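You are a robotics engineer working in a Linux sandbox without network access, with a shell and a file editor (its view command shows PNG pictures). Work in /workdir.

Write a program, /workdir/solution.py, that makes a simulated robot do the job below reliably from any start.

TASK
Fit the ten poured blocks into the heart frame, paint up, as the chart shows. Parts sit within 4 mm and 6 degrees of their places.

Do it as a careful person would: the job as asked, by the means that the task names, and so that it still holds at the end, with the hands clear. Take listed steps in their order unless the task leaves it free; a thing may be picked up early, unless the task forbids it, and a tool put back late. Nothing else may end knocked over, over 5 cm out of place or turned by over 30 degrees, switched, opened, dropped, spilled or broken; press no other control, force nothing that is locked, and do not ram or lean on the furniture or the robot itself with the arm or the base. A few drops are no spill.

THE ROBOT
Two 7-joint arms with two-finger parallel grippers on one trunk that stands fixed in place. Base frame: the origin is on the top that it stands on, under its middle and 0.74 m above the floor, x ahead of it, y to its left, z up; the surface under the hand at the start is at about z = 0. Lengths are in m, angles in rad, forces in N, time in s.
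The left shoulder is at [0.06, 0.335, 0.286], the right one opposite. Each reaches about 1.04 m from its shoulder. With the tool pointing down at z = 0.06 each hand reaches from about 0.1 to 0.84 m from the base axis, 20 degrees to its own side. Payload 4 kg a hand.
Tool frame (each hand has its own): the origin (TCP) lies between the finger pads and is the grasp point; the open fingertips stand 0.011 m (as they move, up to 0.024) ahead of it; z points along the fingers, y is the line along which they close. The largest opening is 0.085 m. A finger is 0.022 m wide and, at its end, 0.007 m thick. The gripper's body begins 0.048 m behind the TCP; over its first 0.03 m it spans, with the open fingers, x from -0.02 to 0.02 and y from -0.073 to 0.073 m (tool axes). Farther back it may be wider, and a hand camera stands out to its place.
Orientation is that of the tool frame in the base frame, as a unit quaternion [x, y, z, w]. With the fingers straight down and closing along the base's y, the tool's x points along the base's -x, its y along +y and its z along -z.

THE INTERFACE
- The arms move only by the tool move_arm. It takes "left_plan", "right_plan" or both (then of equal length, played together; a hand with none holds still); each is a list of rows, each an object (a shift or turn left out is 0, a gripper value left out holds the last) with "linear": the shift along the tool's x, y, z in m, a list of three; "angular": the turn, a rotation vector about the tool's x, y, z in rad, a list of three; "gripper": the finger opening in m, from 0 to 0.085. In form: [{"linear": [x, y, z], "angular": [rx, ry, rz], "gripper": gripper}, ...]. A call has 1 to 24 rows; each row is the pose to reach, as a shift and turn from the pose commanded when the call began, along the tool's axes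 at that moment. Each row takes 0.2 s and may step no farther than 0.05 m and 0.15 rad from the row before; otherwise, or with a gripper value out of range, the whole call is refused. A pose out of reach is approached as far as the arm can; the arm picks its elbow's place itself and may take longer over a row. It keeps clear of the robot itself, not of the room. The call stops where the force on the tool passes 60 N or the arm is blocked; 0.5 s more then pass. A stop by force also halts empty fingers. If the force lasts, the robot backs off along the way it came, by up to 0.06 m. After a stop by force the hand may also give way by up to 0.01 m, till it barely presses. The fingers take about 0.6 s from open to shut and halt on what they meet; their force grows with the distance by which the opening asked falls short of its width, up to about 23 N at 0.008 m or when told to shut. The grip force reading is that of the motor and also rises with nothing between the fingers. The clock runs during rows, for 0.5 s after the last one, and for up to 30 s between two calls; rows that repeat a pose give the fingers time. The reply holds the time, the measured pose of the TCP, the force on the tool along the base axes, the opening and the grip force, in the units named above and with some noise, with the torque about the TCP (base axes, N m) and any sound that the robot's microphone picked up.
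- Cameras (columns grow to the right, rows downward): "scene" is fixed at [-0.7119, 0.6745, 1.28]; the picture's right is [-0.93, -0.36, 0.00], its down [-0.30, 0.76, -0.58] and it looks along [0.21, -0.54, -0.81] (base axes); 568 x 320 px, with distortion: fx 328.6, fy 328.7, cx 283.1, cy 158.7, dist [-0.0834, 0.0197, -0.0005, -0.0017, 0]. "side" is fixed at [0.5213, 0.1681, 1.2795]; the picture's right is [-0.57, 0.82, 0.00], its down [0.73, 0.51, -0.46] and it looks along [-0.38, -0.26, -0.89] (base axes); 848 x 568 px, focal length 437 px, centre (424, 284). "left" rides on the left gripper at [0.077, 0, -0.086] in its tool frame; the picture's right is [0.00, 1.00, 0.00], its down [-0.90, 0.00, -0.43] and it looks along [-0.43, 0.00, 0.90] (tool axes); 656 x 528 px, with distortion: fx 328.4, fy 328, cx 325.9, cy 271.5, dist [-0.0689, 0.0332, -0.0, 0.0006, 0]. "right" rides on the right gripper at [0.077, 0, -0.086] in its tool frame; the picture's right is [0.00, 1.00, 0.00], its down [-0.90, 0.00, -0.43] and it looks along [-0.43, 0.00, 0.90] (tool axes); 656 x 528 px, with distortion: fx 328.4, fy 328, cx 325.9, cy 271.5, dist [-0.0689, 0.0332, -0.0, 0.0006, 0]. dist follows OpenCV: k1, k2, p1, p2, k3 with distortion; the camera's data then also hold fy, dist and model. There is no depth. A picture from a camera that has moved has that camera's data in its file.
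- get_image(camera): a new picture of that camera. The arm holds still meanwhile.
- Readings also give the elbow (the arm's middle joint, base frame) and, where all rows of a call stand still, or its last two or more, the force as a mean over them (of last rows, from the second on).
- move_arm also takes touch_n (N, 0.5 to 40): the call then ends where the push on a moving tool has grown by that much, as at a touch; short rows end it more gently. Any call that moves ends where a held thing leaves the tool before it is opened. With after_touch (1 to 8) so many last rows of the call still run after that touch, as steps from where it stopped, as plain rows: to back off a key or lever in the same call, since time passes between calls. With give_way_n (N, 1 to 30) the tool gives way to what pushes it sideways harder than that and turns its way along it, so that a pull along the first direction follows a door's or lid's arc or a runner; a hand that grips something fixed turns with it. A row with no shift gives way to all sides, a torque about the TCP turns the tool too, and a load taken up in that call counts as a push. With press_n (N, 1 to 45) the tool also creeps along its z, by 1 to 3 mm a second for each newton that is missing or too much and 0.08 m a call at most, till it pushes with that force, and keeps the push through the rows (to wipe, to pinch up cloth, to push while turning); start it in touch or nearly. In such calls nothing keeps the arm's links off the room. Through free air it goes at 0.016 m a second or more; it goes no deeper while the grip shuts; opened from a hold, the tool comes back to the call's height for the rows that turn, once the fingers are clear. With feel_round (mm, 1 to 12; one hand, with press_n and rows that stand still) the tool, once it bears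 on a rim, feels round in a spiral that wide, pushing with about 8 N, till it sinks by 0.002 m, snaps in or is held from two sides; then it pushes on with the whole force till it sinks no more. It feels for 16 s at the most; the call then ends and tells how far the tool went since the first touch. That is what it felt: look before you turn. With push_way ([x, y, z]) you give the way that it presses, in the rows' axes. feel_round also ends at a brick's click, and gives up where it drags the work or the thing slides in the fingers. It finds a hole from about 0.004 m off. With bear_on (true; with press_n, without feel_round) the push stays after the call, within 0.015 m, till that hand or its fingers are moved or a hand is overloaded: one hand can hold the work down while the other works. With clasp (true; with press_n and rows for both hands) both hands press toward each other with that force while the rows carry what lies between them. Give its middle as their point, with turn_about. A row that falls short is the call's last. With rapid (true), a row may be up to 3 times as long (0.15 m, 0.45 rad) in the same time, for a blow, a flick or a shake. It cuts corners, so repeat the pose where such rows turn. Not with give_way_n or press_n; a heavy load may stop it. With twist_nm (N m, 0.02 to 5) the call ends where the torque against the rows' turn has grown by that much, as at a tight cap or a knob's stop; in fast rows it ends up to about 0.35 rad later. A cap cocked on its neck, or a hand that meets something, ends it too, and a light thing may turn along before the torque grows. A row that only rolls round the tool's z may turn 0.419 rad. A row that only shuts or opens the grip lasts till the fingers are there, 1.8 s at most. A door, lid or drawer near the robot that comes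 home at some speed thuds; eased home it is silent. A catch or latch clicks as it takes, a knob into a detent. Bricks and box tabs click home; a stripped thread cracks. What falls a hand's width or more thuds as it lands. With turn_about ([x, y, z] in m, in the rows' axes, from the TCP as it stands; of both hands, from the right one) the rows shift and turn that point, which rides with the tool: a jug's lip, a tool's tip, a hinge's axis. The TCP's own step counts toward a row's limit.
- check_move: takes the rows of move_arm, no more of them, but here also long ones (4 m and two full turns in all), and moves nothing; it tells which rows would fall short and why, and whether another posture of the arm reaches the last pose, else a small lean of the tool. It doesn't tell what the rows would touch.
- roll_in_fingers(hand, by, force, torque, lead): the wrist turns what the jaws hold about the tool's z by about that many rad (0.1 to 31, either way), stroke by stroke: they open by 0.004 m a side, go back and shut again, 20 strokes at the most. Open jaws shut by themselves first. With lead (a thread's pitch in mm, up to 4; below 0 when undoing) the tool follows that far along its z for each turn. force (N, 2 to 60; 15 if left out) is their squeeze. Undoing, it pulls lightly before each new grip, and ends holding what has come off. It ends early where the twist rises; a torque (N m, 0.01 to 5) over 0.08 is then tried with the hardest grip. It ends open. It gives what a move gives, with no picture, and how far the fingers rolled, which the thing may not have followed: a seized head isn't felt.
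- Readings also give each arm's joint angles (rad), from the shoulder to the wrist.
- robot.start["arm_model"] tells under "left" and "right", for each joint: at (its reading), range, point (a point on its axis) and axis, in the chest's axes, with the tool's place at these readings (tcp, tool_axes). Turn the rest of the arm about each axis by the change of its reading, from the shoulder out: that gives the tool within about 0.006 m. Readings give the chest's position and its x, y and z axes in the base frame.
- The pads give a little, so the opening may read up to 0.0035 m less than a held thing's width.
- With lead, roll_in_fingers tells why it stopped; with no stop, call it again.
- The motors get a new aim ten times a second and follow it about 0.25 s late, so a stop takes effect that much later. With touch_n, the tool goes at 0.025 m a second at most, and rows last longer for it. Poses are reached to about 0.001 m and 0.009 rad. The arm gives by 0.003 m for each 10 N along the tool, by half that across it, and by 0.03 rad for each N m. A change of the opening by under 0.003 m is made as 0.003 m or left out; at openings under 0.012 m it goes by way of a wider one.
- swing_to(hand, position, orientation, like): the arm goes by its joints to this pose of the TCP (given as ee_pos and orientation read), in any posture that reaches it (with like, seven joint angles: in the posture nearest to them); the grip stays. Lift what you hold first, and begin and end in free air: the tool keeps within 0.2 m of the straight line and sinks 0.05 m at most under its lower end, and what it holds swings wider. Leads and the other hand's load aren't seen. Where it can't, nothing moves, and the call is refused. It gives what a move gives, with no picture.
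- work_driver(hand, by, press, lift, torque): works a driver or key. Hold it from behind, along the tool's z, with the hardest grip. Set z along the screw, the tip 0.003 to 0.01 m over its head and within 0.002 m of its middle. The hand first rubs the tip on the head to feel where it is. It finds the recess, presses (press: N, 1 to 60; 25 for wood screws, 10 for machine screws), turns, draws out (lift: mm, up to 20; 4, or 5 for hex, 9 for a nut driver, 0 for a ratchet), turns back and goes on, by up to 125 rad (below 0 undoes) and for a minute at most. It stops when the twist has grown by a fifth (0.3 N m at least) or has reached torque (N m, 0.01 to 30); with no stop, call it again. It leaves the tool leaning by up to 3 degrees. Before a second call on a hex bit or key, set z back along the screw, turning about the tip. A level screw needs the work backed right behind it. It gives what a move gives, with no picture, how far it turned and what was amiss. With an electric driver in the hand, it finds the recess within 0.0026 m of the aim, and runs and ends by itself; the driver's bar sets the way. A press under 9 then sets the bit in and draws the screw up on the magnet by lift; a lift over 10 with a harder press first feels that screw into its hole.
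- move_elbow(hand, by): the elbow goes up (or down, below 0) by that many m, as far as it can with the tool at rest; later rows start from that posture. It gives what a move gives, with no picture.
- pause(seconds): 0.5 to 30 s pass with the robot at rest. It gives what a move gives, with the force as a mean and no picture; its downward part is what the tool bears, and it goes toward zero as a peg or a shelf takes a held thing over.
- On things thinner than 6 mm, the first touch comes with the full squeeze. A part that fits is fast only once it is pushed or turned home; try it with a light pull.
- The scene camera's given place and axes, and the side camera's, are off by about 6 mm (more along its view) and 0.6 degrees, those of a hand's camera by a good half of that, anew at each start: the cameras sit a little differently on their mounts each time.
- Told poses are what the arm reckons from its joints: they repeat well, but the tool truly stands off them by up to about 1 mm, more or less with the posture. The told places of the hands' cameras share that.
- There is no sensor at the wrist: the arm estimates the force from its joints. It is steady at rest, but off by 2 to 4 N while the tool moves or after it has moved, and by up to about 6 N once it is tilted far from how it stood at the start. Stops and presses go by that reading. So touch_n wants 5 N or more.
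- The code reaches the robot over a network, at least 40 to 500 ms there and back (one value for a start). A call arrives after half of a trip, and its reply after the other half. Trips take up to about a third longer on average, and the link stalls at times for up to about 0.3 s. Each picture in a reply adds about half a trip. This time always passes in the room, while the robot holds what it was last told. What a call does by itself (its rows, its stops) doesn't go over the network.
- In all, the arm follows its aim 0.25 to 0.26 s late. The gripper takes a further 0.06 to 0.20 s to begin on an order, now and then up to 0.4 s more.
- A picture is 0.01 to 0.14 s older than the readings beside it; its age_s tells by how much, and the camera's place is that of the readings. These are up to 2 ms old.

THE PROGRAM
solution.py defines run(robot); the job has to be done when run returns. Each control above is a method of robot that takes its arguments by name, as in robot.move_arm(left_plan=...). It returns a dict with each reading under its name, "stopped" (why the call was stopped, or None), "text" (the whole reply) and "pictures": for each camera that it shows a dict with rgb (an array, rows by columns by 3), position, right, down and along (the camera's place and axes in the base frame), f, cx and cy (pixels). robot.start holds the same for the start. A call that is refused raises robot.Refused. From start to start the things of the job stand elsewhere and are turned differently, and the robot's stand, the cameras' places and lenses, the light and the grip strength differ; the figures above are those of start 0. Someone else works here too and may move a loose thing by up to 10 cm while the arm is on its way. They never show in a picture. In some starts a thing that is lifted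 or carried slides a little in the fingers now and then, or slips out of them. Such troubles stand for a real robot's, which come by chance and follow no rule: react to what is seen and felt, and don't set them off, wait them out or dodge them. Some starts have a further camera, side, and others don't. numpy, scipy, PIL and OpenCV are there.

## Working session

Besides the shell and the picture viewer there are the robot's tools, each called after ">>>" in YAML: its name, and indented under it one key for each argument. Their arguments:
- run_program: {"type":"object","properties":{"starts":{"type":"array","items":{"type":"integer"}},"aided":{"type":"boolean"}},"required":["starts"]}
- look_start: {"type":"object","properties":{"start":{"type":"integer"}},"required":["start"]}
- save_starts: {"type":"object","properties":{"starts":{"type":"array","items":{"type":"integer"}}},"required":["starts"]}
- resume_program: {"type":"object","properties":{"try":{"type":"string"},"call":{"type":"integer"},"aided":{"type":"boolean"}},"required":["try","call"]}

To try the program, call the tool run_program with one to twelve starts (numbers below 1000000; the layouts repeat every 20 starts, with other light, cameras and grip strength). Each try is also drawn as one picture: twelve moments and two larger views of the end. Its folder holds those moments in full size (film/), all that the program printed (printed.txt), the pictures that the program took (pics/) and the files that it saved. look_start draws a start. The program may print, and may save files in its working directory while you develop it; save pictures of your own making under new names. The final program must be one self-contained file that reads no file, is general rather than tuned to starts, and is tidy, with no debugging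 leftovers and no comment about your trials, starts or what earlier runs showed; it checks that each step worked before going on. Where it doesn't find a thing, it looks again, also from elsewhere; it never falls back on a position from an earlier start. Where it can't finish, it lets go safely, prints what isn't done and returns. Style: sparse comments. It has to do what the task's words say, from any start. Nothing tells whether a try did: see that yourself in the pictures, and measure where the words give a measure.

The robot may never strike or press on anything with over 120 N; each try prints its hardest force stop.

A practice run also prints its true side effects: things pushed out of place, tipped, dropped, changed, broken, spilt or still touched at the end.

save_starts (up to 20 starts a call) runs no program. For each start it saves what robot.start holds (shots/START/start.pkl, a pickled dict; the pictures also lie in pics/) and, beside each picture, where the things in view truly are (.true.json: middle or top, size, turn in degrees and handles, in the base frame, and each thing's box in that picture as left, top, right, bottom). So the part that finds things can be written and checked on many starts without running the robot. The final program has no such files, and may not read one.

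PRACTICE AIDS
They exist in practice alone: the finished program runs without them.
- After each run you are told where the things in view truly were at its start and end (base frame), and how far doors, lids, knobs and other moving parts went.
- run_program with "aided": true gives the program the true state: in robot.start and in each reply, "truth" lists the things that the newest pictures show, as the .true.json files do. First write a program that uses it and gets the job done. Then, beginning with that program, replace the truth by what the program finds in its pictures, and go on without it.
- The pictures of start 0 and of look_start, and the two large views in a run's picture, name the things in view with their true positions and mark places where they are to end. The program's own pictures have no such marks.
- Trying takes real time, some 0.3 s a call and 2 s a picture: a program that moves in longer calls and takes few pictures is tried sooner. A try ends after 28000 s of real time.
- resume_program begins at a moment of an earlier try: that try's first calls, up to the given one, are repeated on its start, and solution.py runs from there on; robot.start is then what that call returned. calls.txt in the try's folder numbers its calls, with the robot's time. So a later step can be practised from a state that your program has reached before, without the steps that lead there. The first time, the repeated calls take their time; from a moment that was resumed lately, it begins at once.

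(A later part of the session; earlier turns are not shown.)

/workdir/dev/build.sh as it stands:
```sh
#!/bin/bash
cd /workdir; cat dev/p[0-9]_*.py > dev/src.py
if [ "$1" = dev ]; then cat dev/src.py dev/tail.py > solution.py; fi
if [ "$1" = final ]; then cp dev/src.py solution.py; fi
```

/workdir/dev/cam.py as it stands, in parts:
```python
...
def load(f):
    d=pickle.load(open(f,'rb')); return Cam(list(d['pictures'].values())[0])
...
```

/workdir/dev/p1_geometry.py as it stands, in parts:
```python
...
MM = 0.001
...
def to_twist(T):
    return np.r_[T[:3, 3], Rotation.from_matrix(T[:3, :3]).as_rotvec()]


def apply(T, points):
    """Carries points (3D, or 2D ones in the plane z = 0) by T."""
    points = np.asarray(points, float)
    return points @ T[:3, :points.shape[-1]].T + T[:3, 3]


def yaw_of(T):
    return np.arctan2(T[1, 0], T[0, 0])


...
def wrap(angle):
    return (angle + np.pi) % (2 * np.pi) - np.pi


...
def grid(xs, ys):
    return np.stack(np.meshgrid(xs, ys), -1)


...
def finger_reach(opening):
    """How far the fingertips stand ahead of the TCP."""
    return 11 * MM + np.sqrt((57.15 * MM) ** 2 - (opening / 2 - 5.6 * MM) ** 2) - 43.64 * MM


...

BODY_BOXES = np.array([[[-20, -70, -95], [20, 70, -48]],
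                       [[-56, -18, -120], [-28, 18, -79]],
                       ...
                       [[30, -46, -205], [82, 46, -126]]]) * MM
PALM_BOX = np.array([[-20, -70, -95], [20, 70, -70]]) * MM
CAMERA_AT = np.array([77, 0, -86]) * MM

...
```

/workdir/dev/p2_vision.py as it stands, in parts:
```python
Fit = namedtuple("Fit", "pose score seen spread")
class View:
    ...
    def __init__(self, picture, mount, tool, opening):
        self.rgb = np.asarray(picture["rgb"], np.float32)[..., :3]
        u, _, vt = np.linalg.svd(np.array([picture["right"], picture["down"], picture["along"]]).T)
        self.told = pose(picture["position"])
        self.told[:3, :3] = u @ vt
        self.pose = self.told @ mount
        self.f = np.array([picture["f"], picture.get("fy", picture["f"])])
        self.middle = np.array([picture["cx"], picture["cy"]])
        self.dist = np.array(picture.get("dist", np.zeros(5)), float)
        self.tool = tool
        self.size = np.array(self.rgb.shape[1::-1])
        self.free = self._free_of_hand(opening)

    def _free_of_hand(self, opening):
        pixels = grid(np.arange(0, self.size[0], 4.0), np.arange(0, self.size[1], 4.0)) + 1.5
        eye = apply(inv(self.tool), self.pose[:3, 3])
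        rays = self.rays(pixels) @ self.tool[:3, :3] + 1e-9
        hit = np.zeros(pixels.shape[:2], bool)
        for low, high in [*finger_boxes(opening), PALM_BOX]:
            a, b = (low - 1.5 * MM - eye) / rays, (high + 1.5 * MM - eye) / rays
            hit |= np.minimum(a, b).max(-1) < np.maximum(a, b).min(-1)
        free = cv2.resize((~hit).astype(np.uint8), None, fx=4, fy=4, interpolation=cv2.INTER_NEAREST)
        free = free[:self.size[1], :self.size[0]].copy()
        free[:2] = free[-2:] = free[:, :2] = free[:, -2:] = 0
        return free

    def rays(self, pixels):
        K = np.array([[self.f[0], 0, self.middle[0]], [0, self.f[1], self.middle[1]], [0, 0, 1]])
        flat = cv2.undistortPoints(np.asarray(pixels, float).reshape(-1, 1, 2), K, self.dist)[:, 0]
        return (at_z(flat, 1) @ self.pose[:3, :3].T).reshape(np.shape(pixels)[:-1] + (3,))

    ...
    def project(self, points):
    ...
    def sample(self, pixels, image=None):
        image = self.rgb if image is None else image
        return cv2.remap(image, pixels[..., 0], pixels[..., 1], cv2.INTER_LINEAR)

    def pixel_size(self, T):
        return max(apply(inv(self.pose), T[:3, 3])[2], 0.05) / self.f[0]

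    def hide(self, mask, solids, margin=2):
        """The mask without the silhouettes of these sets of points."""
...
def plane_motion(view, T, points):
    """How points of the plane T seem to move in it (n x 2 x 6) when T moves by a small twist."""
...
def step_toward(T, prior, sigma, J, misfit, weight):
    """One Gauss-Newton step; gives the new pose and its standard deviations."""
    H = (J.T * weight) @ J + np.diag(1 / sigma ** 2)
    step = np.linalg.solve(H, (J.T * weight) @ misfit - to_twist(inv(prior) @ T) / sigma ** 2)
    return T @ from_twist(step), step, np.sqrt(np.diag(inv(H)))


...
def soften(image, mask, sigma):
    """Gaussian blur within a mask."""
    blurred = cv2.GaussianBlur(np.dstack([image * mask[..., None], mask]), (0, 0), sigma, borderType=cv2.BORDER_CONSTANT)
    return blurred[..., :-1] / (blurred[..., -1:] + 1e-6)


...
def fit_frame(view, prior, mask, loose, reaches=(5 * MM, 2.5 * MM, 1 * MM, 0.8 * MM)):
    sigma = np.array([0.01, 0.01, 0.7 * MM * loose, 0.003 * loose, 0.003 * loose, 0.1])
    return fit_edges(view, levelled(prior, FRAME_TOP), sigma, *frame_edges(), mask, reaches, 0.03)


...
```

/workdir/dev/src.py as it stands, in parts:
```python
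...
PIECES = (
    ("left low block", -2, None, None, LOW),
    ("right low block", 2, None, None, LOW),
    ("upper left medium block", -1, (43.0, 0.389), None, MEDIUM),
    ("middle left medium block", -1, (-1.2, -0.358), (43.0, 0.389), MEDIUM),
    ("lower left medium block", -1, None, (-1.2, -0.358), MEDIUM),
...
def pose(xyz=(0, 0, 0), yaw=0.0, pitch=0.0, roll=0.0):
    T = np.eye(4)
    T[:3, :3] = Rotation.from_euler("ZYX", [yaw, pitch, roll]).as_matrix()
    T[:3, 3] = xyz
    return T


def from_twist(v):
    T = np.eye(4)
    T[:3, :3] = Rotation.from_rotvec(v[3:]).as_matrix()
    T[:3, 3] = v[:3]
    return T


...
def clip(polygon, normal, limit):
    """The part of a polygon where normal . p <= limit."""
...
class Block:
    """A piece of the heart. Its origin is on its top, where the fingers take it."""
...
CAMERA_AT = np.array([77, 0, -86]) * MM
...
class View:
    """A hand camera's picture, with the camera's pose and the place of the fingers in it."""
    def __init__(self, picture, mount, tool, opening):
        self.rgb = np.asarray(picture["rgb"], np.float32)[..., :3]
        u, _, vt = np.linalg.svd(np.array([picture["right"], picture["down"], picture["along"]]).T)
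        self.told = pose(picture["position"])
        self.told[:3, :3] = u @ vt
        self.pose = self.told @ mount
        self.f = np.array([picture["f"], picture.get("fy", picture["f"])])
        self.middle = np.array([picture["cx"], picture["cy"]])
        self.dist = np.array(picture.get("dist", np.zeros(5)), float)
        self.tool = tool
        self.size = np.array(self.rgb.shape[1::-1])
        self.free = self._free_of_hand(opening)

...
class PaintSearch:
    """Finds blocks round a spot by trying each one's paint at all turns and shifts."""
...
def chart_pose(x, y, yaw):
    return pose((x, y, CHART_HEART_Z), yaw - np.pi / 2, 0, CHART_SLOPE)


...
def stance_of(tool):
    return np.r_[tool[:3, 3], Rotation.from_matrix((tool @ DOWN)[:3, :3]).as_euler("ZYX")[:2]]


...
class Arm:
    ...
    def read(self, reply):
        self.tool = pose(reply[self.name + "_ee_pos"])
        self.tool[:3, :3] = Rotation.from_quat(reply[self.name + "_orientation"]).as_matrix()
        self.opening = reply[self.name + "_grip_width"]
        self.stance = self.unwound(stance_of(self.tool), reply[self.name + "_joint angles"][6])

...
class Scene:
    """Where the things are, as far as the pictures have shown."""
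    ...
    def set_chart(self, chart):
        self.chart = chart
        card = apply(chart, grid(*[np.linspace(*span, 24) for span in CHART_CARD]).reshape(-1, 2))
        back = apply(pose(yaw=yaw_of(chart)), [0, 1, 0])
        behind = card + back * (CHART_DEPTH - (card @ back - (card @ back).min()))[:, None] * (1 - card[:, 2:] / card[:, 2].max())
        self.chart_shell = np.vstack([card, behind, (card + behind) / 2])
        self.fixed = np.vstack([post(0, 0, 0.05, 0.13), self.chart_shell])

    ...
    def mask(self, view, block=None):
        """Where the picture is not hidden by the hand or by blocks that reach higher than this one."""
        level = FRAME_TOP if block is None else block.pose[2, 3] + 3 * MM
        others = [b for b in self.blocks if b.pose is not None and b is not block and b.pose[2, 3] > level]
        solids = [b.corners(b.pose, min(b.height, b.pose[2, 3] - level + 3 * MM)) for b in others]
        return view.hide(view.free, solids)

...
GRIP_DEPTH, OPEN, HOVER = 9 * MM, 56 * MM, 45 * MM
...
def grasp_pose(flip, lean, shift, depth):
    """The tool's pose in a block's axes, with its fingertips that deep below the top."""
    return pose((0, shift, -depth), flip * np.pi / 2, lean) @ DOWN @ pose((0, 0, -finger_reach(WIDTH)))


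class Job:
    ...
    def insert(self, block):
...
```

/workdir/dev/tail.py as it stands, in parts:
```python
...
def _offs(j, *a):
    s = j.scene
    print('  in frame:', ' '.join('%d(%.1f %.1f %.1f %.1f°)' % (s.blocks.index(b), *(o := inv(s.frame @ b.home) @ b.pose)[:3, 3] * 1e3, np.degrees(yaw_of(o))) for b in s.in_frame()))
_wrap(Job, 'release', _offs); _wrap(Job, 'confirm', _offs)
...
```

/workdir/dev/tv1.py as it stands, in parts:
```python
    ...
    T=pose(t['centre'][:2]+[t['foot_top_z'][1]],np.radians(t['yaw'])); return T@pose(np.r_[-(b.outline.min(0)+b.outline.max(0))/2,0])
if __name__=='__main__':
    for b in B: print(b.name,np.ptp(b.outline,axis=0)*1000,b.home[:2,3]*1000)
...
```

```bash
cd /workdir; cat > dev/rp.py <<'E'
import sys,glob,pickle,json,time,re,os; sys.path.insert(0,'dev')
from src import *
np.set_printoptions(linewidth=200,suppress=True,precision=2)
NOM=pose(CAMERA_AT,np.pi/2,0,np.radians(-25.5))
class Run:
    def __init__(s,n):
        s.d=glob.glob(f'runs/{n:03d}_*')[0]
        s.files=[f for f in sorted(glob.glob(s.d+'/pics/*.png'),key=lambda f:int(os.path.basename(f).split('_')[0])) if not os.path.basename(f).startswith('000')]
        s.log=open(s.d+'/printed.txt').read().split('\n')
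        s.mount={'left':np.eye(4),'right':np.eye(4)}; s.op={}; w=.085; arm='r'
        for l in s.log:
            if m:=re.search(r't\d+ ([lr]) ->.* w([\d.]+)',l): arm=m[1]; w=float(m[2])/1e3
            if m:=re.search(r'grip [\d.]+ -> ([\d.]+)',l): w=float(m[1])/1e3
            if m:=re.search(r'mount \[(.*)\]',l): s.mount['left' if arm=='l' else 'right']=from_twist(np.array(m[1].split(),float)/1e3)
            if m:=re.match(r'  pic(\d+) ',l): s.op[int(m[1])]=w
        s.B=[Block(*p) for p in PIECES]
        if os.path.exists(s.d+'/paint.pkl'):
            for b,p in zip(s.B,pickle.load(open(s.d+'/paint.pkl','rb'))): b.paint=p
    def view(s,k,op=None):
        f=s.files[k-1]; p=json.load(open(f[:-3]+'json')); p['rgb']=cv2.imread(f)[...,::-1]
        T=pose(p['position']); T[:3,:3]=np.array([p['right'],p['down'],p['along']]).T
        return View(p,s.mount['left' if 'left' in os.path.basename(f) else 'right'],T@inv(NOM),op or s.op.get(k,s.op.get(k-1,.085)))
    def scene(s):
        S=Scene(); S.blocks=s.B; S.search=PaintSearch(s.B); S.set_chart(chart_pose(2,0,0)); return S
def show(ims,cols=2,scale=1,name='v/a.png'):
    ims=[np.clip(i,0,255).astype(np.uint8) for i in ims]
    while len(ims)%cols: ims.append(ims[0]*0)
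    im=np.vstack([np.hstack(ims[i:i+cols]) for i in range(0,len(ims),cols)])
    cv2.imwrite(name,cv2.resize(im[...,::-1],None,fx=scale,fy=scale,interpolation=cv2.INTER_AREA if scale<1 else cv2.INTER_LINEAR))
def outline_mask(v):
    im=v.rgb.astype(np.uint8).copy(); c,_=cv2.findContours(v.free,cv2.RETR_LIST,cv2.CHAIN_APPROX_NONE); cv2.drawContours(im,c,-1,(0,255,255),1); return im
if __name__=='__main__':
    r=Run(int(sys.argv[1])); ks=[int(k) for k in sys.argv[2].split(',')]
    ims=[]
    for k in ks:
        im=outline_mask(r.view(k)); cv2.putText(im,str(k),(8,24),0,.8,(0,255,0),2); ims.append(im)
    show(ims,int(sys.argv[3]) if len(sys.argv)>3 else 2,float(sys.argv[4]) if len(sys.argv)>4 else 1)
E
python3 dev/rp.py 6 44,47,23,42
```

```text
(no output)
```

View /workdir/v/a.png

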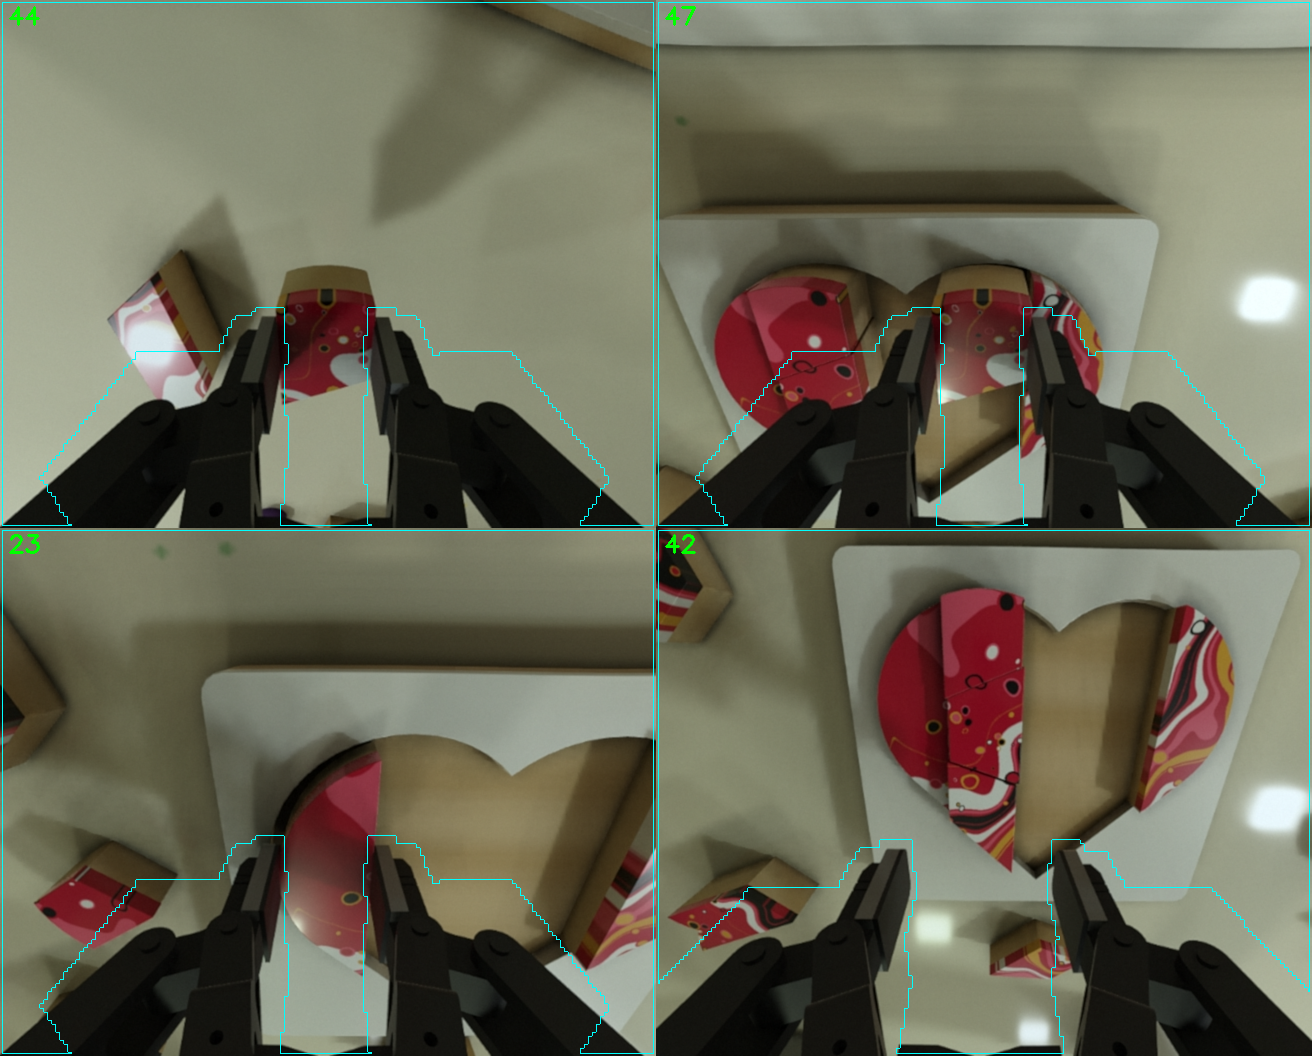

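```bash
cd /workdir; cat > dev/t.py <<'E'
import sys; sys.path.insert(0,'dev')
from rp import *
r=Run(6)
ims=[]
for k in (44,43,9):
    v=r.view(k); op=r.op[k]
    # resample on the plane x=+11mm of the tool, relative to the finger tip
    ys,zs=np.arange(-10,70,.25),np.arange(10,-90,-.25)
    g=grid(ys,zs)*MM; P=np.dstack([np.full(g.shape[:2],.011),g[...,0]+op/2,g[...,1]+finger_reach(op)])
    im=np.clip(v.sample(v.project(apply(v.tool,P)))*2,0,255).astype(np.uint8)
    for y in range(0,70,10): cv2.line(im,((y+10)*4,0),((y+10)*4,400),(0,160,255),1)
    for z in range(0,90,10): cv2.line(im,(0,(z+10)*4),(320,(z+10)*4),(0,160,255),1)
    ims.append(im)
show(ims,3,1.3)
E
python3 dev/t.py
```

```text
(no output)
```

View /workdir/v/a.png

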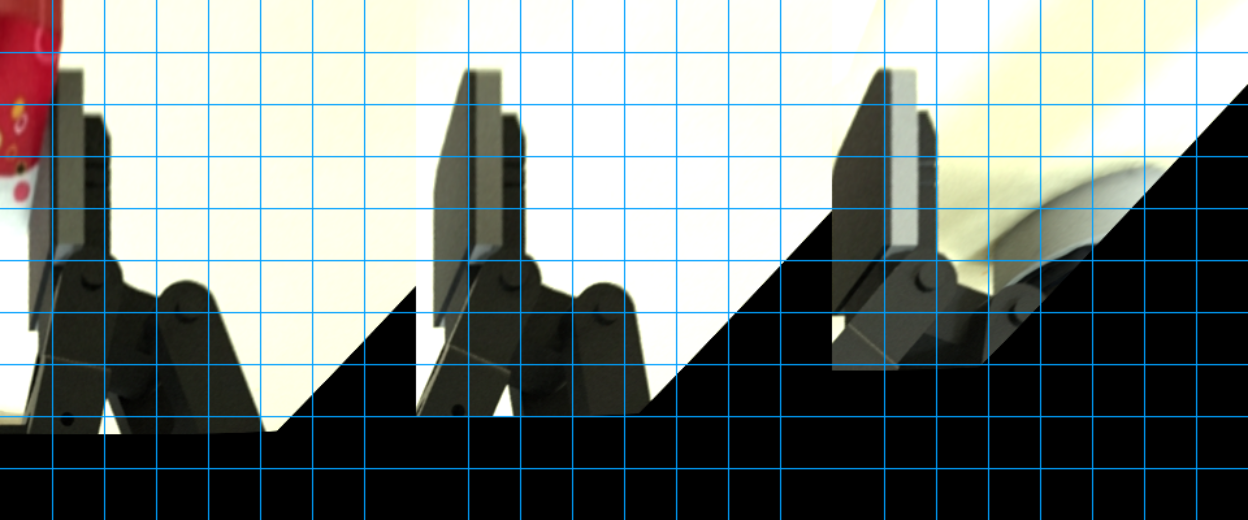

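```bash
cd /workdir; python3 - <<'E'
s=open('dev/p2_vision.py').read()
a=s.index("    def _free_of_hand"); b=s.index("    def rays")
s=s[:a]+s[b:]
s=s.replace('''        self.tool = tool
        self.size = np.array(self.rgb.shape[1::-1])
        self.free = self._free_of_hand(opening)
''','''        self.tool = tool
        inside = np.pad(np.ones(np.subtract(self.rgb.shape[:2], 4), np.uint8), 2)
        self.free = self.hide(inside, [apply(tool, part) for part in finger_parts(opening)], 5)
''')
open('dev/p2_vision.py','w').write(s)
s=open('dev/p1_geometry.py').read()
s=s.replace("PALM_BOX = np.array([[-20, -70, -95], [20, 70, -70]]) * MM\n","")
s=s.replace('''BODY_BOXES =''','''def finger_parts(opening):
    """Convex sets of points that cover what the hand's camera sees of the fingers."""
    y, z = opening / 2 / MM, finger_reach(opening) / MM
    pad = [(y + 1, z - 1), (y + 7, z - 1), (y + 12, z - 11), (y + 12, z - 40), (y + 1, z - 40)]
    links = [(y + 1, z - 38), (y + 13, z - 38), (y + 33, z - 43), (y + 48, z - 80), (8, z - 80)]
    return [np.array([(x, side * b, c) for x in (-11, 11) for b, c in part]) * MM
            for side in (1, -1) for part in (pad, links)]


BODY_BOXES =''')
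open('dev/p1_geometry.py','w').write(s)
E
dev/build.sh; cat > dev/tpaint.py <<'E'
import sys; sys.path.insert(0,'dev')
from rp import *
import src
def cases(r):
    held=[];fr=[]; blk=None; gid=0; last=None; F=None
    for i,l in enumerate(r.log):
        if m:=re.match(r'== c\d+ t\d+ block (\d)',l): blk=int(m[1]); gid+=1
        if m:=re.match(r'  plan \w+ cost \S+ \(.*?\| (\S+) .*\(.*?\| (\S+) ',l): gy=float(m[2])
        if m:=re.match(r'  pic(\d+) frame (\w+) \((\S+) (\S+) (\S+) (\S+)\)',l):
            k=int(m[1]); F=pose(np.array([m[3],m[4],m[5]],float)/1e3,float(m[6]))
            if r.log[i-1].startswith('  held'): held.append((gid,k,blk,1 if np.sin(gy-yaw_of(F))>0 else -1))
            if r.log[i+1].startswith('  in frame') and m[2]=='True':
                fr.append((k,F,[(int(a),float(x),float(y),float(w)) for a,x,y,w in re.findall(r'(\d)\((\S+) (\S+) \S+ (\S+)°',r.log[i+1])]))
    return held,fr
def evaluate(r,fit,verbose=True,kmax=999):
    held,fr=cases(r); G={}
    for gid,k,blk,flip in held:
        if k>kmax: continue
        v=r.views.setdefault(k,None) or r.view(k); r.views[k]=v
        H=v.tool@inv(grasp_pose(flip,0,0,GRIP_DEPTH))
        f=fit(v,r.B[blk],H,np.array([0.001,0.004,0.003,0.15,0.01,0.02]),v.free)
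        G.setdefault((gid,blk),[]).append(np.r_[to_twist(inv(H)@f.pose)*1000,f.score,f.spread[[1,3]]*1000])
    for g,a in G.items():
        a=np.array(a)
        if verbose: print(g,len(a),'mean',a.mean(0)[:6].round(1),'ptp',np.ptp(a,axis=0)[:6].round(1),'score %.2f'%a[:,6].min(),a[:,7:].mean(0).round(2))
    Z=[]
    for k,F,bl in fr:
        v=r.views.setdefault(k,None) or r.view(k); r.views[k]=v
        S=Scene(); S.blocks=r.B; S.frame=F
        for b in r.B: b.pose=None
        for a,x,y,w in bl: r.B[a].pose=F@r.B[a].home@pose((x/1e3,y/1e3,0),np.radians(w))
        for a,*_ in bl:
            b=r.B[a]; f=fit(v,b,b.pose,np.array([0.005,0.005,0.002,0.04,0.04,0.1]),S.mask(v,b))
            if f.seen>.4: Z.append(np.r_[a,to_twist(inv(b.pose)@f.pose)*1000,f.score])
    Z=np.array(Z); print('frame: z rms %.2f max %.2f tilt rms %.1f %.1f score min %.2f'%(np.sqrt((Z[:,3]**2).mean()),np.abs(Z[:,3]).max(),Z[:,4].std(),Z[:,5].std(),Z[:,7].min()))
    A=np.array([np.r_[np.array(a).std(0)[:6],np.array(a).mean(0)[:6]] for a in G.values() if len(a)>2]); print('held std',np.sqrt((A[:,:6]**2).mean(0)),'rms of mean',np.sqrt((A[:,6:]**2).mean(0)))
def make(luma=.3,esm=0.,hp=4,local=True,gainw=5):
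    C=np.eye(3)-(1-luma)/3
    def fit_paint(view, block, prior, sigma, mask, start=None):
        T, score, seen, spread = prior if start is None else start, 0.0, 0.0, sigma
        pixel = view.pixel_size(T)
        stages = [(0, 2.0, 6), (0, 1.0, 4)] + [(1, 1.2, 6)] * int(pixel < 0.8 * MM)
        for level, smooth, rounds in stages:
            cell, points = Block.CELLS[level], block.grids[level]
            inner = block.depths[level] > 1.2 * MM + pixel
            for _ in range(rounds):
                pixels = view.project(apply(T, points))
                rgb=view.sample(pixels)
                used = inner & (view.sample(pixels, mask) > 0) & (rgb.min(2)<235)
                seen = used.sum() / inner.sum()
                if seen < 0.25 or apply(inv(T), view.pose[:3, 3])[2] < 0.02:
                    return Fit(prior, 0.0, seen, sigma)
                m = used.astype(np.float32)
                wanted = soften(block.paint[level]@C, m, np.hypot(smooth, pixel / cell))
                got = soften(rgb@C, m, np.hypot(smooth, 0.5 * MM / cell))
                both = np.dstack([wanted, got])
                wanted, got = np.split(both - soften(both, m, hp * smooth), 2, 2)
                sums = soften(np.dstack([(wanted * wanted).sum(2), (got * got).sum(2)]), m, gainw * MM / cell)
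                mean = sums[used].mean(0) + 1e-3
                gain = np.sqrt((sums[..., 1] + 0.2 * mean[1]) / (sums[..., 0] + 0.2 * mean[0]))
                got = got / gain[..., None]
                score = (wanted * got)[used].sum() / (norm(wanted[used]) * norm(got[used]) + 1e-6)
                slope = np.stack(np.gradient(wanted*(1-esm) + got*esm, cell, axis=(1, 0)), -1)[used]
                misfit = (wanted - got)
                size2 = (misfit**2).sum(2)
                noise = np.sqrt(size2[used].mean()) + 0.5
                if local: size2=soften(size2[...,None],m,2*smooth)[...,0]
                weight = np.repeat(1 / (1 + size2[used] / (2 * noise) ** 2), 3) / (noise * 4 * smooth) ** 2
                J = (slope @ plane_motion(view, T, points[used])).reshape(-1, 6)
                T, step, spread = step_toward(T, prior, sigma, J, misfit[used].ravel(), weight)
                if np.abs(step * [1, 1, 1, 0.04, 0.04, 0.04]).max() < 0.06 * cell * smooth:
                    break
            if score < 0.4:
                break
        return Fit(T, float(score), seen, spread)
    return fit_paint
if __name__=='__main__':
    r=Run(6); r.views={}
    evaluate(r,src.fit_paint,kmax=52)
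    for kw in (dict(luma=1,esm=0,local=False),dict(luma=.3,esm=.5,local=False),dict(luma=.3,esm=0,local=False),dict(luma=.3),dict(luma=.1),dict(luma=.3,hp=2.5),dict(luma=.3,gainw=2.5)):
        print(kw); evaluate(r,make(**kw),kw==dict(luma=.3),52)
E
python3 dev/tpaint.py
```

```text
(2, 1) 1 mean [-0.2  1.6 -0.1 -4.1 -8.6  1.5] ptp [0. 0. 0. 0. 0. 0.] score 0.99 [0.12 2.62]
(3, 1) 4 mean [-0.   0.8 -0.6 -8.4  5.1  3.5] ptp [0.  0.2 0.3 2.8 2.9 1.7] score 0.96 [0.18 3.86]
(4, 0) 4 mean [-0.  -3.4 -1.6 16.1 -2.  -3.4] ptp [0.1 0.5 0.6 5.5 5.9 1.8] score 0.94 [0.55 5.75]
(5, 2) 4 mean [ -0.   -2.1  -2.9 -19.5  -3.8 -13.5] ptp [ 0.   0.9  1.1 12.9  2.   1.2] score 0.91 [ 0.77 18.42]
(6, 3) 4 mean [  0.    0.1  -1.8 -10.7   0.1 -12.8] ptp [0.1 0.7 0.9 8.6 3.3 2. ] score 0.94 [0.46 9.3 ]
(7, 4) 4 mean [ -0.1   2.2  -1.6 -20.6  -9.2 -12.6] ptp [0.2 0.4 0.3 6.  7.9 2.3] score 0.95 [0.57 9.83]
(8, 5) 8 mean [  0.   -1.   -2.9 -33.5  -6.7  -7.3] ptp [ 0.1  2.3  2.8 33.6  9.3 10.7] score 0.84 [ 0.65 11.97]
frame: z rms 0.50 max 1.14 tilt rms 7.3 9.3 score min 0.91
held std [0.05 0.36 0.44 5.09 2.2  1.53] rms of mean [ 0.07  1.95  2.07 19.89  5.4   9.86]
{'luma': 1, 'esm': 0, 'local': False}
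frame: z rms 0.53 max 1.17 tilt rms 7.6 6.3 score min 0.91
held std [0.02 0.25 0.3  3.55 2.26 1.05] rms of mean [ 0.12  1.62  1.15 15.72  5.05  8.82]
{'luma': 0.3, 'esm': 0.5, 'local': False}
frame: z rms 0.55 max 1.17 tilt rms 6.8 8.0 score min 0.91
held std [0.04 0.23 0.28 3.44 1.31 1.47] rms of mean [ 0.09  1.74  1.55 16.46  6.37  9.08]
{'luma': 0.3, 'esm': 0, 'local': False}
frame: z rms 1.08 max 2.54 tilt rms 9.6 6.0 score min 0.91
held std [0.02 0.14 0.16 2.15 1.35 1.27] rms of mean [ 0.2   1.27  1.16 21.28  6.3   8.74]
{'luma': 0.3}
(2, 1) 1 mean [-0.1  1.9  0.3  0.7 -7.8  1.2] ptp [0. 0. 0. 0. 0. 0.] score 0.98 [0.16 3.27]
(3, 1) 4 mean [ 0.   1.2 -0.1 -4.5  5.9  2.7] ptp [0.  0.1 0.2 2.1 1.8 1.2] score 0.96 [0.2  4.23]
(4, 0) 4 mean [-0.4 -0.2  2.2 46.5 -5.8  1. ] ptp [0.1 0.6 0.7 4.9 2.3 1.6] score 0.92 [0.58 5.76]
(5, 2) 4 mean [-0.1 -0.6 -1.   0.3 -6.3 -7.1] ptp [0.  0.3 0.2 1.7 0.6 5. ] score 0.90 [ 0.94 19.53]
(6, 3) 4 mean [ -0.1   1.   -0.7  -1.9  -1.5 -10.8] ptp [0.  0.1 0.1 2.5 0.5 0.3] score 0.93 [0.42 9.06]
(7, 4) 4 mean [ -0.2   2.6  -1.1 -21.2  -8.8 -15.3] ptp [0.1 0.5 0.6 5.6 5.5 1.5] score 0.96 [0.47 7.9 ]
(8, 5) 8 mean [ -0.    0.5  -1.1 -16.8  -7.9  -7.9] ptp [ 0.1  0.5  0.6 13.7  7.1  7.7] score 0.87 [ 0.64 11.14]
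frame: z rms 1.17 max 2.88 tilt rms 10.2 5.7 score min 0.91
held std [0.02 0.14 0.17 2.12 1.38 1.28] rms of mean [ 0.2   1.27  1.23 22.03  6.48  8.88]
{'luma': 0.1}
frame: z rms 1.49 max 4.10 tilt rms 11.8 8.1 score min 0.92
held std [0.02 0.14 0.18 2.96 0.86 1.86] rms of mean [ 0.22  1.32  1.52 24.73  7.49  8.6 ]
{'luma': 0.3, 'hp': 2.5}
frame: z rms 1.32 max 3.15 tilt rms 10.8 5.4 score min 0.92
held std [0.01 0.14 0.17 1.72 1.04 1.17] rms of mean [ 0.22  1.35  1.28 22.23  7.12  9.03]
{'luma': 0.3, 'gainw': 2.5}
frame: z rms 1.22 max 2.96 tilt rms 10.5 4.7 score min 0.93
held std [0.02 0.13 0.15 2.12 1.25 1.23] rms of mean [ 0.2   1.27  1.3  22.33  6.76  9.03]
```

```bash
cd /workdir; cat > dev/t.py <<'E'
import sys; sys.path.insert(0,'dev')
from tpaint import *
r=Run(6); held,fr=cases(r); fit=make(luma=.3)
ims=[]
for gid,k,blk,flip in held:
    if k not in (20,23,26,29,44,47,41): continue
    v=r.view(k); b=r.B[blk]; H=v.tool@inv(grasp_pose(flip,0,0,GRIP_DEPTH))
    f=fit(v,b,H,np.array([0.001,0.004,0.0003,0.01,0.01,0.02]),v.free); print(k,blk,to_twist(inv(H)@f.pose)*1000,f.score)
    px=v.project(apply(f.pose,b.grids[1])); m=((b.depths[1]>1.5*MM)&(v.sample(px,v.free)>0))[...,None]*.5+.5
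    im=np.vstack([np.pad(a*m*1.3,((0,215-len(a)),(0,76-a.shape[1]),(0,0))) for a in (b.paint[1],v.sample(px))])
    ims.append(im)
show(ims,7,2.2)
E
python3 dev/t.py
```

```text
20 0 [-0.31 -1.98  0.02 27.67 -3.77  0.77] 0.9275003386276802
23 0 [-0.2  -1.99  0.03 27.13 -1.69 -1.53] 0.9204702726569486
26 2 [-0.16  0.22 -0.09  4.36 -6.58 -7.82] 0.9150831994196483
29 2 [-0.18  0.16 -0.1   5.48 -6.84 -2.84] 0.8953163539813713
41 4 [ -0.18   3.44  -0.1   -7.3   -5.13 -12.91] 0.9632043472354391
44 5 [ -0.09   1.35  -0.12  -1.1  -11.9  -13.97] 0.9579239815692133
47 5 [-0.02  1.35 -0.06 -4.62 -4.41 -9.67] 0.8786205415961447
```

View /workdir/v/a.png

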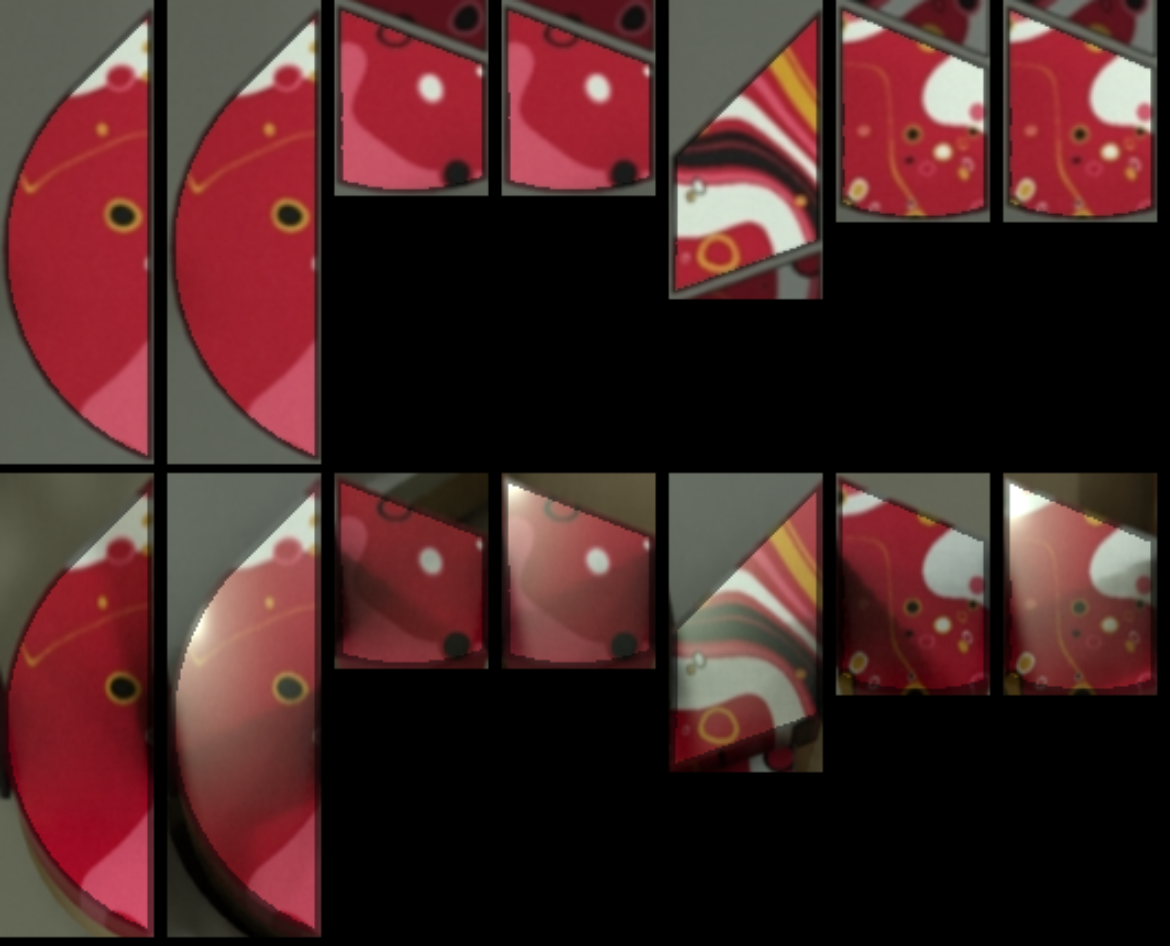

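```bash
cd /workdir; cat > dev/t.py <<'E'
import sys; sys.path.insert(0,'dev')
from tpaint import *
r=Run(6); held,fr=cases(r); V={}
for kw in (dict(luma=1),dict(luma=.6),dict(luma=.3),dict(luma=.6,hp=2.5,gainw=3)):
    fit=make(**kw); print(kw); R={}; G={}
    for k in (18,19,24,25,30,33,34,36,39,40,42,45,57,58,59,60):
        v=V.setdefault(k,None) or r.view(k); V[k]=v
        S=Scene(); S.blocks=r.B
        for b in r.B: b.pose=None
        F=fr[-1][1]; S.frame=F
        bl=[x for x in fr if x[0]<=k][-1][2]
        for a,x,y,w in bl: r.B[a].pose=F@r.B[a].home@pose((x/1e3,y/1e3,0),np.radians(w))
        ff=fit_frame(v,F,S.mask(v),1)
        if ff.seen<.3 or ff.score<.7: continue
        F=ff.pose
        for a,*_ in bl:
            b=r.B[a]; m=S.mask(v,b); H=F@b.home
            f=fit(v,b,H,np.array([0.005,0.005,0.0001,0.002,0.002,0.1]),m,b.pose); l=fit(v,b,H,np.array([0.005,0.005,0.005,0.1,0.1,0.1]),m,b.pose)
            if f.seen>.6 and f.score>.8: R.setdefault(a,[]).append(np.r_[to_twist(inv(H)@f.pose)[[0,1,5]]*1000,to_twist(inv(H)@l.pose)[2:5]*1000,f.score])
    for a,x in sorted(R.items()): x=np.array(x); print(' ',a,len(x),x.mean(0),x.std(0))
    for gid,k,blk,flip in held:
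        if k>52: continue
        v=V.setdefault(k,None) or r.view(k); V[k]=v; H=v.tool@inv(grasp_pose(flip,0,0,GRIP_DEPTH))
        f=fit(v,r.B[blk],H,np.array([0.001,0.004,0.0001,0.002,0.002,0.02]),v.free); G.setdefault(blk,[]).append(to_twist(inv(H)@f.pose)[[0,1,5]]*1000)
    print('  held',[np.std(x,0).round(2).tolist() for b,x in G.items() if b!=1])
E
python3 dev/t.py
```

```text
{'luma': 1}
  0 8 [-1.11 -0.06  9.21  1.33 10.3  -5.65  0.95] [0.16 0.08 2.51 0.46 8.49 9.25 0.03]
  1 9 [ 0.73  0.63  0.51  0.52 -0.76  0.07  0.99] [0.1  0.1  0.67 0.21 2.45 1.58 0.01]
  2 8 [-1.66  0.44  8.67  0.14 12.03 12.86  0.99] [ 0.32  0.2   4.41  0.29 16.   18.15  0.02]
  3 5 [-0.31  1.51 11.33  0.19  9.45 -6.04  1.  ] [ 0.13  0.09  0.44  0.17 10.41  6.03  0.  ]
  4 1 [ -1.15   1.39   3.56  -0.02 -12.2    0.21   1.  ] [0. 0. 0. 0. 0. 0. 0.]
  held [[0.08, 0.06, 1.51], [0.01, 0.03, 1.25], [0.01, 0.02, 0.04], [0.03, 0.02, 0.62], [0.01, 0.03, 3.31]]
{'luma': 0.6}
  0 9 [ -1.15  -0.07  11.01   2.27  14.44 -10.66   0.93] [ 0.16  0.08  3.09  0.67 12.76 16.02  0.05]
  1 9 [ 0.74  0.62  0.68  0.57  0.34 -0.14  0.99] [0.1  0.1  0.73 0.21 2.14 1.64 0.01]
  2 8 [-1.65  0.44  8.33  0.24 11.72 15.42  0.98] [ 0.32  0.2   4.41  0.31 16.58 19.01  0.02]
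  3 5 [-0.31  1.52 11.35  0.24  8.35 -5.74  1.  ] [0.13 0.09 0.47 0.16 9.58 6.36 0.  ]
  4 1 [ -1.15   1.38   3.52  -0.01 -12.63   0.45   1.  ] [0. 0. 0. 0. 0. 0. 0.]
  held [[0.08, 0.03, 1.59], [0.01, 0.03, 1.56], [0.01, 0.02, 0.08], [0.02, 0.02, 0.79], [0.01, 0.02, 3.03]]
{'luma': 0.3}
  0 9 [ -1.22  -0.11  14.8    3.15  22.94 -10.07   0.93] [ 0.19  0.1   5.75  0.71 14.02 11.98  0.05]
  1 9 [ 0.75  0.61  0.78  0.68  2.37 -0.14  0.99] [0.1  0.1  0.86 0.23 1.96 1.84 0.01]
  2 8 [-1.65  0.44  7.91  0.49 10.63 23.63  0.98] [ 0.33  0.19  4.34  0.38 17.34 28.67  0.02]
  3 5 [-0.31  1.53 11.29  0.28  5.46 -6.11  0.99] [0.13 0.09 0.44 0.15 7.81 7.19 0.  ]
  4 1 [ -1.15   1.37   3.37   0.02 -13.18   0.66   1.  ] [0. 0. 0. 0. 0. 0. 0.]
  held [[0.1, 0.02, 2.23], [0.01, 0.03, 2.06], [0.01, 0.01, 0.1], [0.01, 0.01, 0.94], [0.01, 0.01, 2.75]]
{'luma': 0.6, 'hp': 2.5, 'gainw': 3}
  0 9 [-1.12 -0.06 10.12  2.3  14.9  -7.06  0.94] [ 0.15  0.08  2.79  0.66 10.36 12.91  0.04]
  1 9 [ 0.73  0.63  0.48  0.55 -1.07 -1.02  0.99] [0.1  0.1  0.8  0.2  2.74 1.71 0.01]
  2 8 [-1.65  0.43  8.54  0.27  4.19 10.46  0.98] [ 0.32  0.21  4.29  0.3  13.99 12.8   0.02]
  3 5 [-0.32  1.52 11.22  0.23  6.99 -4.2   0.99] [0.13 0.09 0.47 0.13 8.04 5.06 0.  ]
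  4 1 [ -1.15   1.38   3.32  -0.06 -13.88   1.     1.  ] [0. 0. 0. 0. 0. 0. 0.]
  held [[0.07, 0.03, 1.47], [0.01, 0.02, 1.23], [0.01, 0.01, 0.16], [0.01, 0.01, 0.51], [0.01, 0.01, 2.17]]
```

```bash
cd /workdir; cat > dev/t.py <<'E'
import sys; sys.path.insert(0,'dev')
from rp import *
r=Run(6); st=pickle.load(open('shots/0/start.pkl','rb'))
p=st['pictures']['right']; C=pose(p['position']); C[:3,:3]=np.array([p['right'],p['down'],p['along']]).T
T=pose(st['right_ee_pos']); T[:3,:3]=Rotation.from_quat(st['right_orientation']).as_matrix(); CT=inv(T)@C; print(to_twist(inv(NOM)@CT)*1000)
last=None; n=0
for l in r.log:
    if m:=re.match(r'  c\d+ t\d+ r -> \((.*) \| (.*)\) err \[(.*?)\]',l): last=(np.array((m[1]+' '+m[2]).split(),float)*[1,1,1,1e3,1e3],np.array(m[3].split(),float))
    if (m:=re.match(r'  pic(\d+)',l)) and last is not None and 5<int(m[1])<45:
        v=r.view(int(m[1])); s=stance_of(v.told@inv(CT))*1000; d=s-last[0]; d[3]=wrap(d[3]/1e3)*1e3
        print(m[1],'reply',last[1].round(1),'pic',d.round(1),'moved',(d-last[1]).round(1)); last=None
E
python3 dev/t.py; sed -n 20,24p runs/006_start0/calls.txt | cut -c1-300
```

```text
[-0.1  -0.83 -1.51 -0.43  0.5   0.8 ]
6 reply [ 0.5 -0.7 -0.1 -1.2 -0.1] pic [-0.1 -1.9 -0.5 -1.   3.5] moved [-0.6 -1.2 -0.4  0.3  3.7]
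7 reply [-0.4  0.1 -0.3  2.2 -3.9] pic [-3.  -0.5 -0.3  3.2 -0.8] moved [-2.6 -0.7 -0.   1.   3.1]
8 reply [-0.8 -0.5  0.7 -3.5 -1.4] pic [-1.8  1.2  0.6 -0.5 -1.1] moved [-1.   1.7 -0.1  3.   0.3]
10 reply [-0.2  1.3 -0.6  4.9 -0.7] pic [-2.9  0.7 -1.   4.   1.2] moved [-2.7 -0.7 -0.4 -0.8  1.9]
11 reply [-0.8  0.3 -0.1 -0.  -1.7] pic [-3.1  0.2 -0.3  1.1  2.4] moved [-2.3 -0.1 -0.2  1.1  4.1]
12 reply [-0.1 -0.5  0.6  0.   2. ] pic [-2.7 -0.4  0.2 -0.2  1.6] moved [-2.6  0.1 -0.4 -0.2 -0.4]
13 reply [-0.1 -0.2 -0.2 -1.1 -8.1] pic [-2.6 -0.  -0.2 -1.  -5.6] moved [-2.5  0.1  0.1  0.1  2.5]
14 reply [-0.1 -0.4 -0.2  2.  -4.2] pic [-2.6 -0.  -0.4  0.6 -3.6] moved [-2.5  0.4 -0.2 -1.4  0.5]
15 reply [-0.4  0.1 -0.  -4.7  2.9] pic [-3.3  0.  -0.3 -3.9  5.3] moved [-2.9 -0.1 -0.2  0.8  2.5]
16 reply [ 0.5  0.3  0.2  3.9 -1.3] pic [-2.1  0.7  0.4  4.9  1. ] moved [-2.6  0.4  0.2  1.   2.3]
17 reply [ 0.1 -0.6 -0.4 -3.3 -2.6] pic [-2.8 -0.7 -0.7 -2.4 -1.7] moved [-2.9 -0.1 -0.3  0.9  0.9]
18 reply [-0.2 -0.1  0.5  2.   2. ] pic [-3.2  0.1 -0.2  0.2  1.4] moved [-3.   0.2 -0.7 -1.8 -0.6]
19 reply [-0.6 -0.8 -1.5 -6.8 -4. ] pic [-1.5  0.7 -1.6 -4.8 -3.7] moved [-0.9  1.5 -0.1  2.   0.3]
20 reply [-0.2 -0.1 -0.4 -1.6 -3. ] pic [-1.   1.4 -0.1 -0.4 -3.3] moved [-0.8  1.5  0.2  1.2 -0.4]
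21 reply [-0.8 -0.5 -0.5  1.8  4.6] pic [-3.9 -0.6 -0.6  1.2  5.1] moved [-3.1 -0.1 -0.1 -0.6  0.5]
22 reply [ 0.3  0.1  0.3  0.3 -1.4] pic [-2.5 -0.1  0.5 -0.6  1.7] moved [-2.8 -0.2  0.1 -0.9  3. ]
23 reply [-0.5 -0.4 -0.4 -2.8  1.7] pic [-3.4 -0.1 -0.5 -3.5  3.8] moved [-2.9  0.3 -0.1 -0.6  2.1]
24 reply [-0.2  0.2  0.8  0.1 -1.9] pic [-3.2  0.1  0.6  1.  -1.1] moved [-3.  -0.1 -0.2  0.9  0.8]
25 reply [ 0.4 -0.7 -1.3  1.9  1.8] pic [-0.1 -1.7 -1.3  0.4  2.7] moved [-0.4 -1.  -0.1 -1.5  1. ]
26 reply [-0.4 -0.3 -0.7 -0.   1. ] pic [-0.9 -1.1 -0.6 -0.1  0.9] moved [-0.5 -0.8  0.1 -0.1 -0.1]
27 reply [-0.2 -0.4 -0.9 -3.5  0.8] pic [-3.2 -0.3 -0.8 -1.9  3.2] moved [-2.9  0.1  0.1  1.6  2.4]
28 reply [ 0.4  0.3  0.9 -1.5 -1.9] pic [-2.4  0.3  0.7 -0.8  1.3] moved [-2.8 -0.  -0.2  0.7  3.2]
29 reply [-0.5 -0.2 -0.5  4.4  5.9] pic [-3.4 -0.5 -0.4  5.4  5.8] moved [-2.9 -0.3  0.1  1.1 -0.2]
30 reply [ 0.2 -0.2  0.5  0.   2. ] pic [-2.6  0.  -0.2 -0.3  2.7] moved [-2.8  0.2 -0.7 -0.3  0.7]
31 reply [ 1.2  0.3 -1.3  1.5 -4.5] pic [-0.7  1.4 -1.7  1.5 -2.8] moved [-2.   1.1 -0.4  0.   1.7]
32 reply [-0.4  0.1 -0.6  0.   0. ] pic [-2.5  0.9 -0.7  0.   0.8] moved [-2.1  0.8 -0.   0.   0.8]
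33 reply [ 0.6 -0.5 -1.6  1.6  2.5] pic [-2.1 -0.8 -1.7 -1.   2.7] moved [-2.7 -0.4 -0.1 -2.6  0.2]
34 reply [ 0.4  0.3 -0.  -4.1 -2.9] pic [-2.2  0.3 -0.3 -5.2 -3.1] moved [-2.5  0.  -0.3 -1.1 -0.1]
35 reply [-0.3 -0.2 -0.5 -2.4  1.4] pic [-3.2 -0.2 -0.7 -3.3  3.6] moved [-2.9 -0.  -0.1 -0.9  2.2]
36 reply [-0.3  0.1  0.8  2.   0. ] pic [-2.6  0.3  0.6  2.1  1.7] moved [-2.3  0.2 -0.2  0.1  1.7]
37 reply [ 3.1  0.3 -1.8 -0.8  1. ] pic [ 0.3  0.8 -2.3  0.1  2.7] moved [-2.9  0.5 -0.6  1.   1.7]
38 reply [ 0.3 -0.3  0.3  0.   0.2] pic [-2.1  0.2 -0.   1.1  1.6] moved [-2.4  0.5 -0.3  1.   1.5]
39 reply [-0.8 -0.  -0.7  1.1  0.1] pic [-3.9  0.7 -1.5 -0.1  0. ] moved [-3.1  0.8 -0.8 -1.2 -0.1]
40 reply [ 0.1  0.2 -0.8 -1.7 -2.9] pic [-2.9  0.2 -0.9 -1.7 -2.9] moved [-3.   0.  -0.1 -0.1 -0. ]
41 reply [ 0.2 -0.1  0.6 -0.4  4.3] pic [-2.7  0.1  0.2 -0.   5.7] moved [-2.9  0.2 -0.4  0.4  1.4]
42 reply [ 0.2  0.3 -0.6 -0.   0. ] pic [-2.6  0.6 -0.8  0.3  0.7] moved [-2.8  0.3 -0.2  0.3  0.7]
43 reply [-0.2  0.2  0.  -2.4  3.6] pic [-0.9 -1.6 -0.1 -5.   3.3] moved [-0.6 -1.8 -0.1 -2.6 -0.3]
44 reply [-0.3  0.2  0.4  2.8 -1.7] pic [-1.3 -1.3 -0.   1.1 -1.1] moved [-1.  -1.5 -0.4 -1.7  0.6]
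20 44.0 s move_arm
21 44.2 s get_image
22 47.3 s move_arm
23 49.0 s move_arm
24 50.5 s move_arm
```

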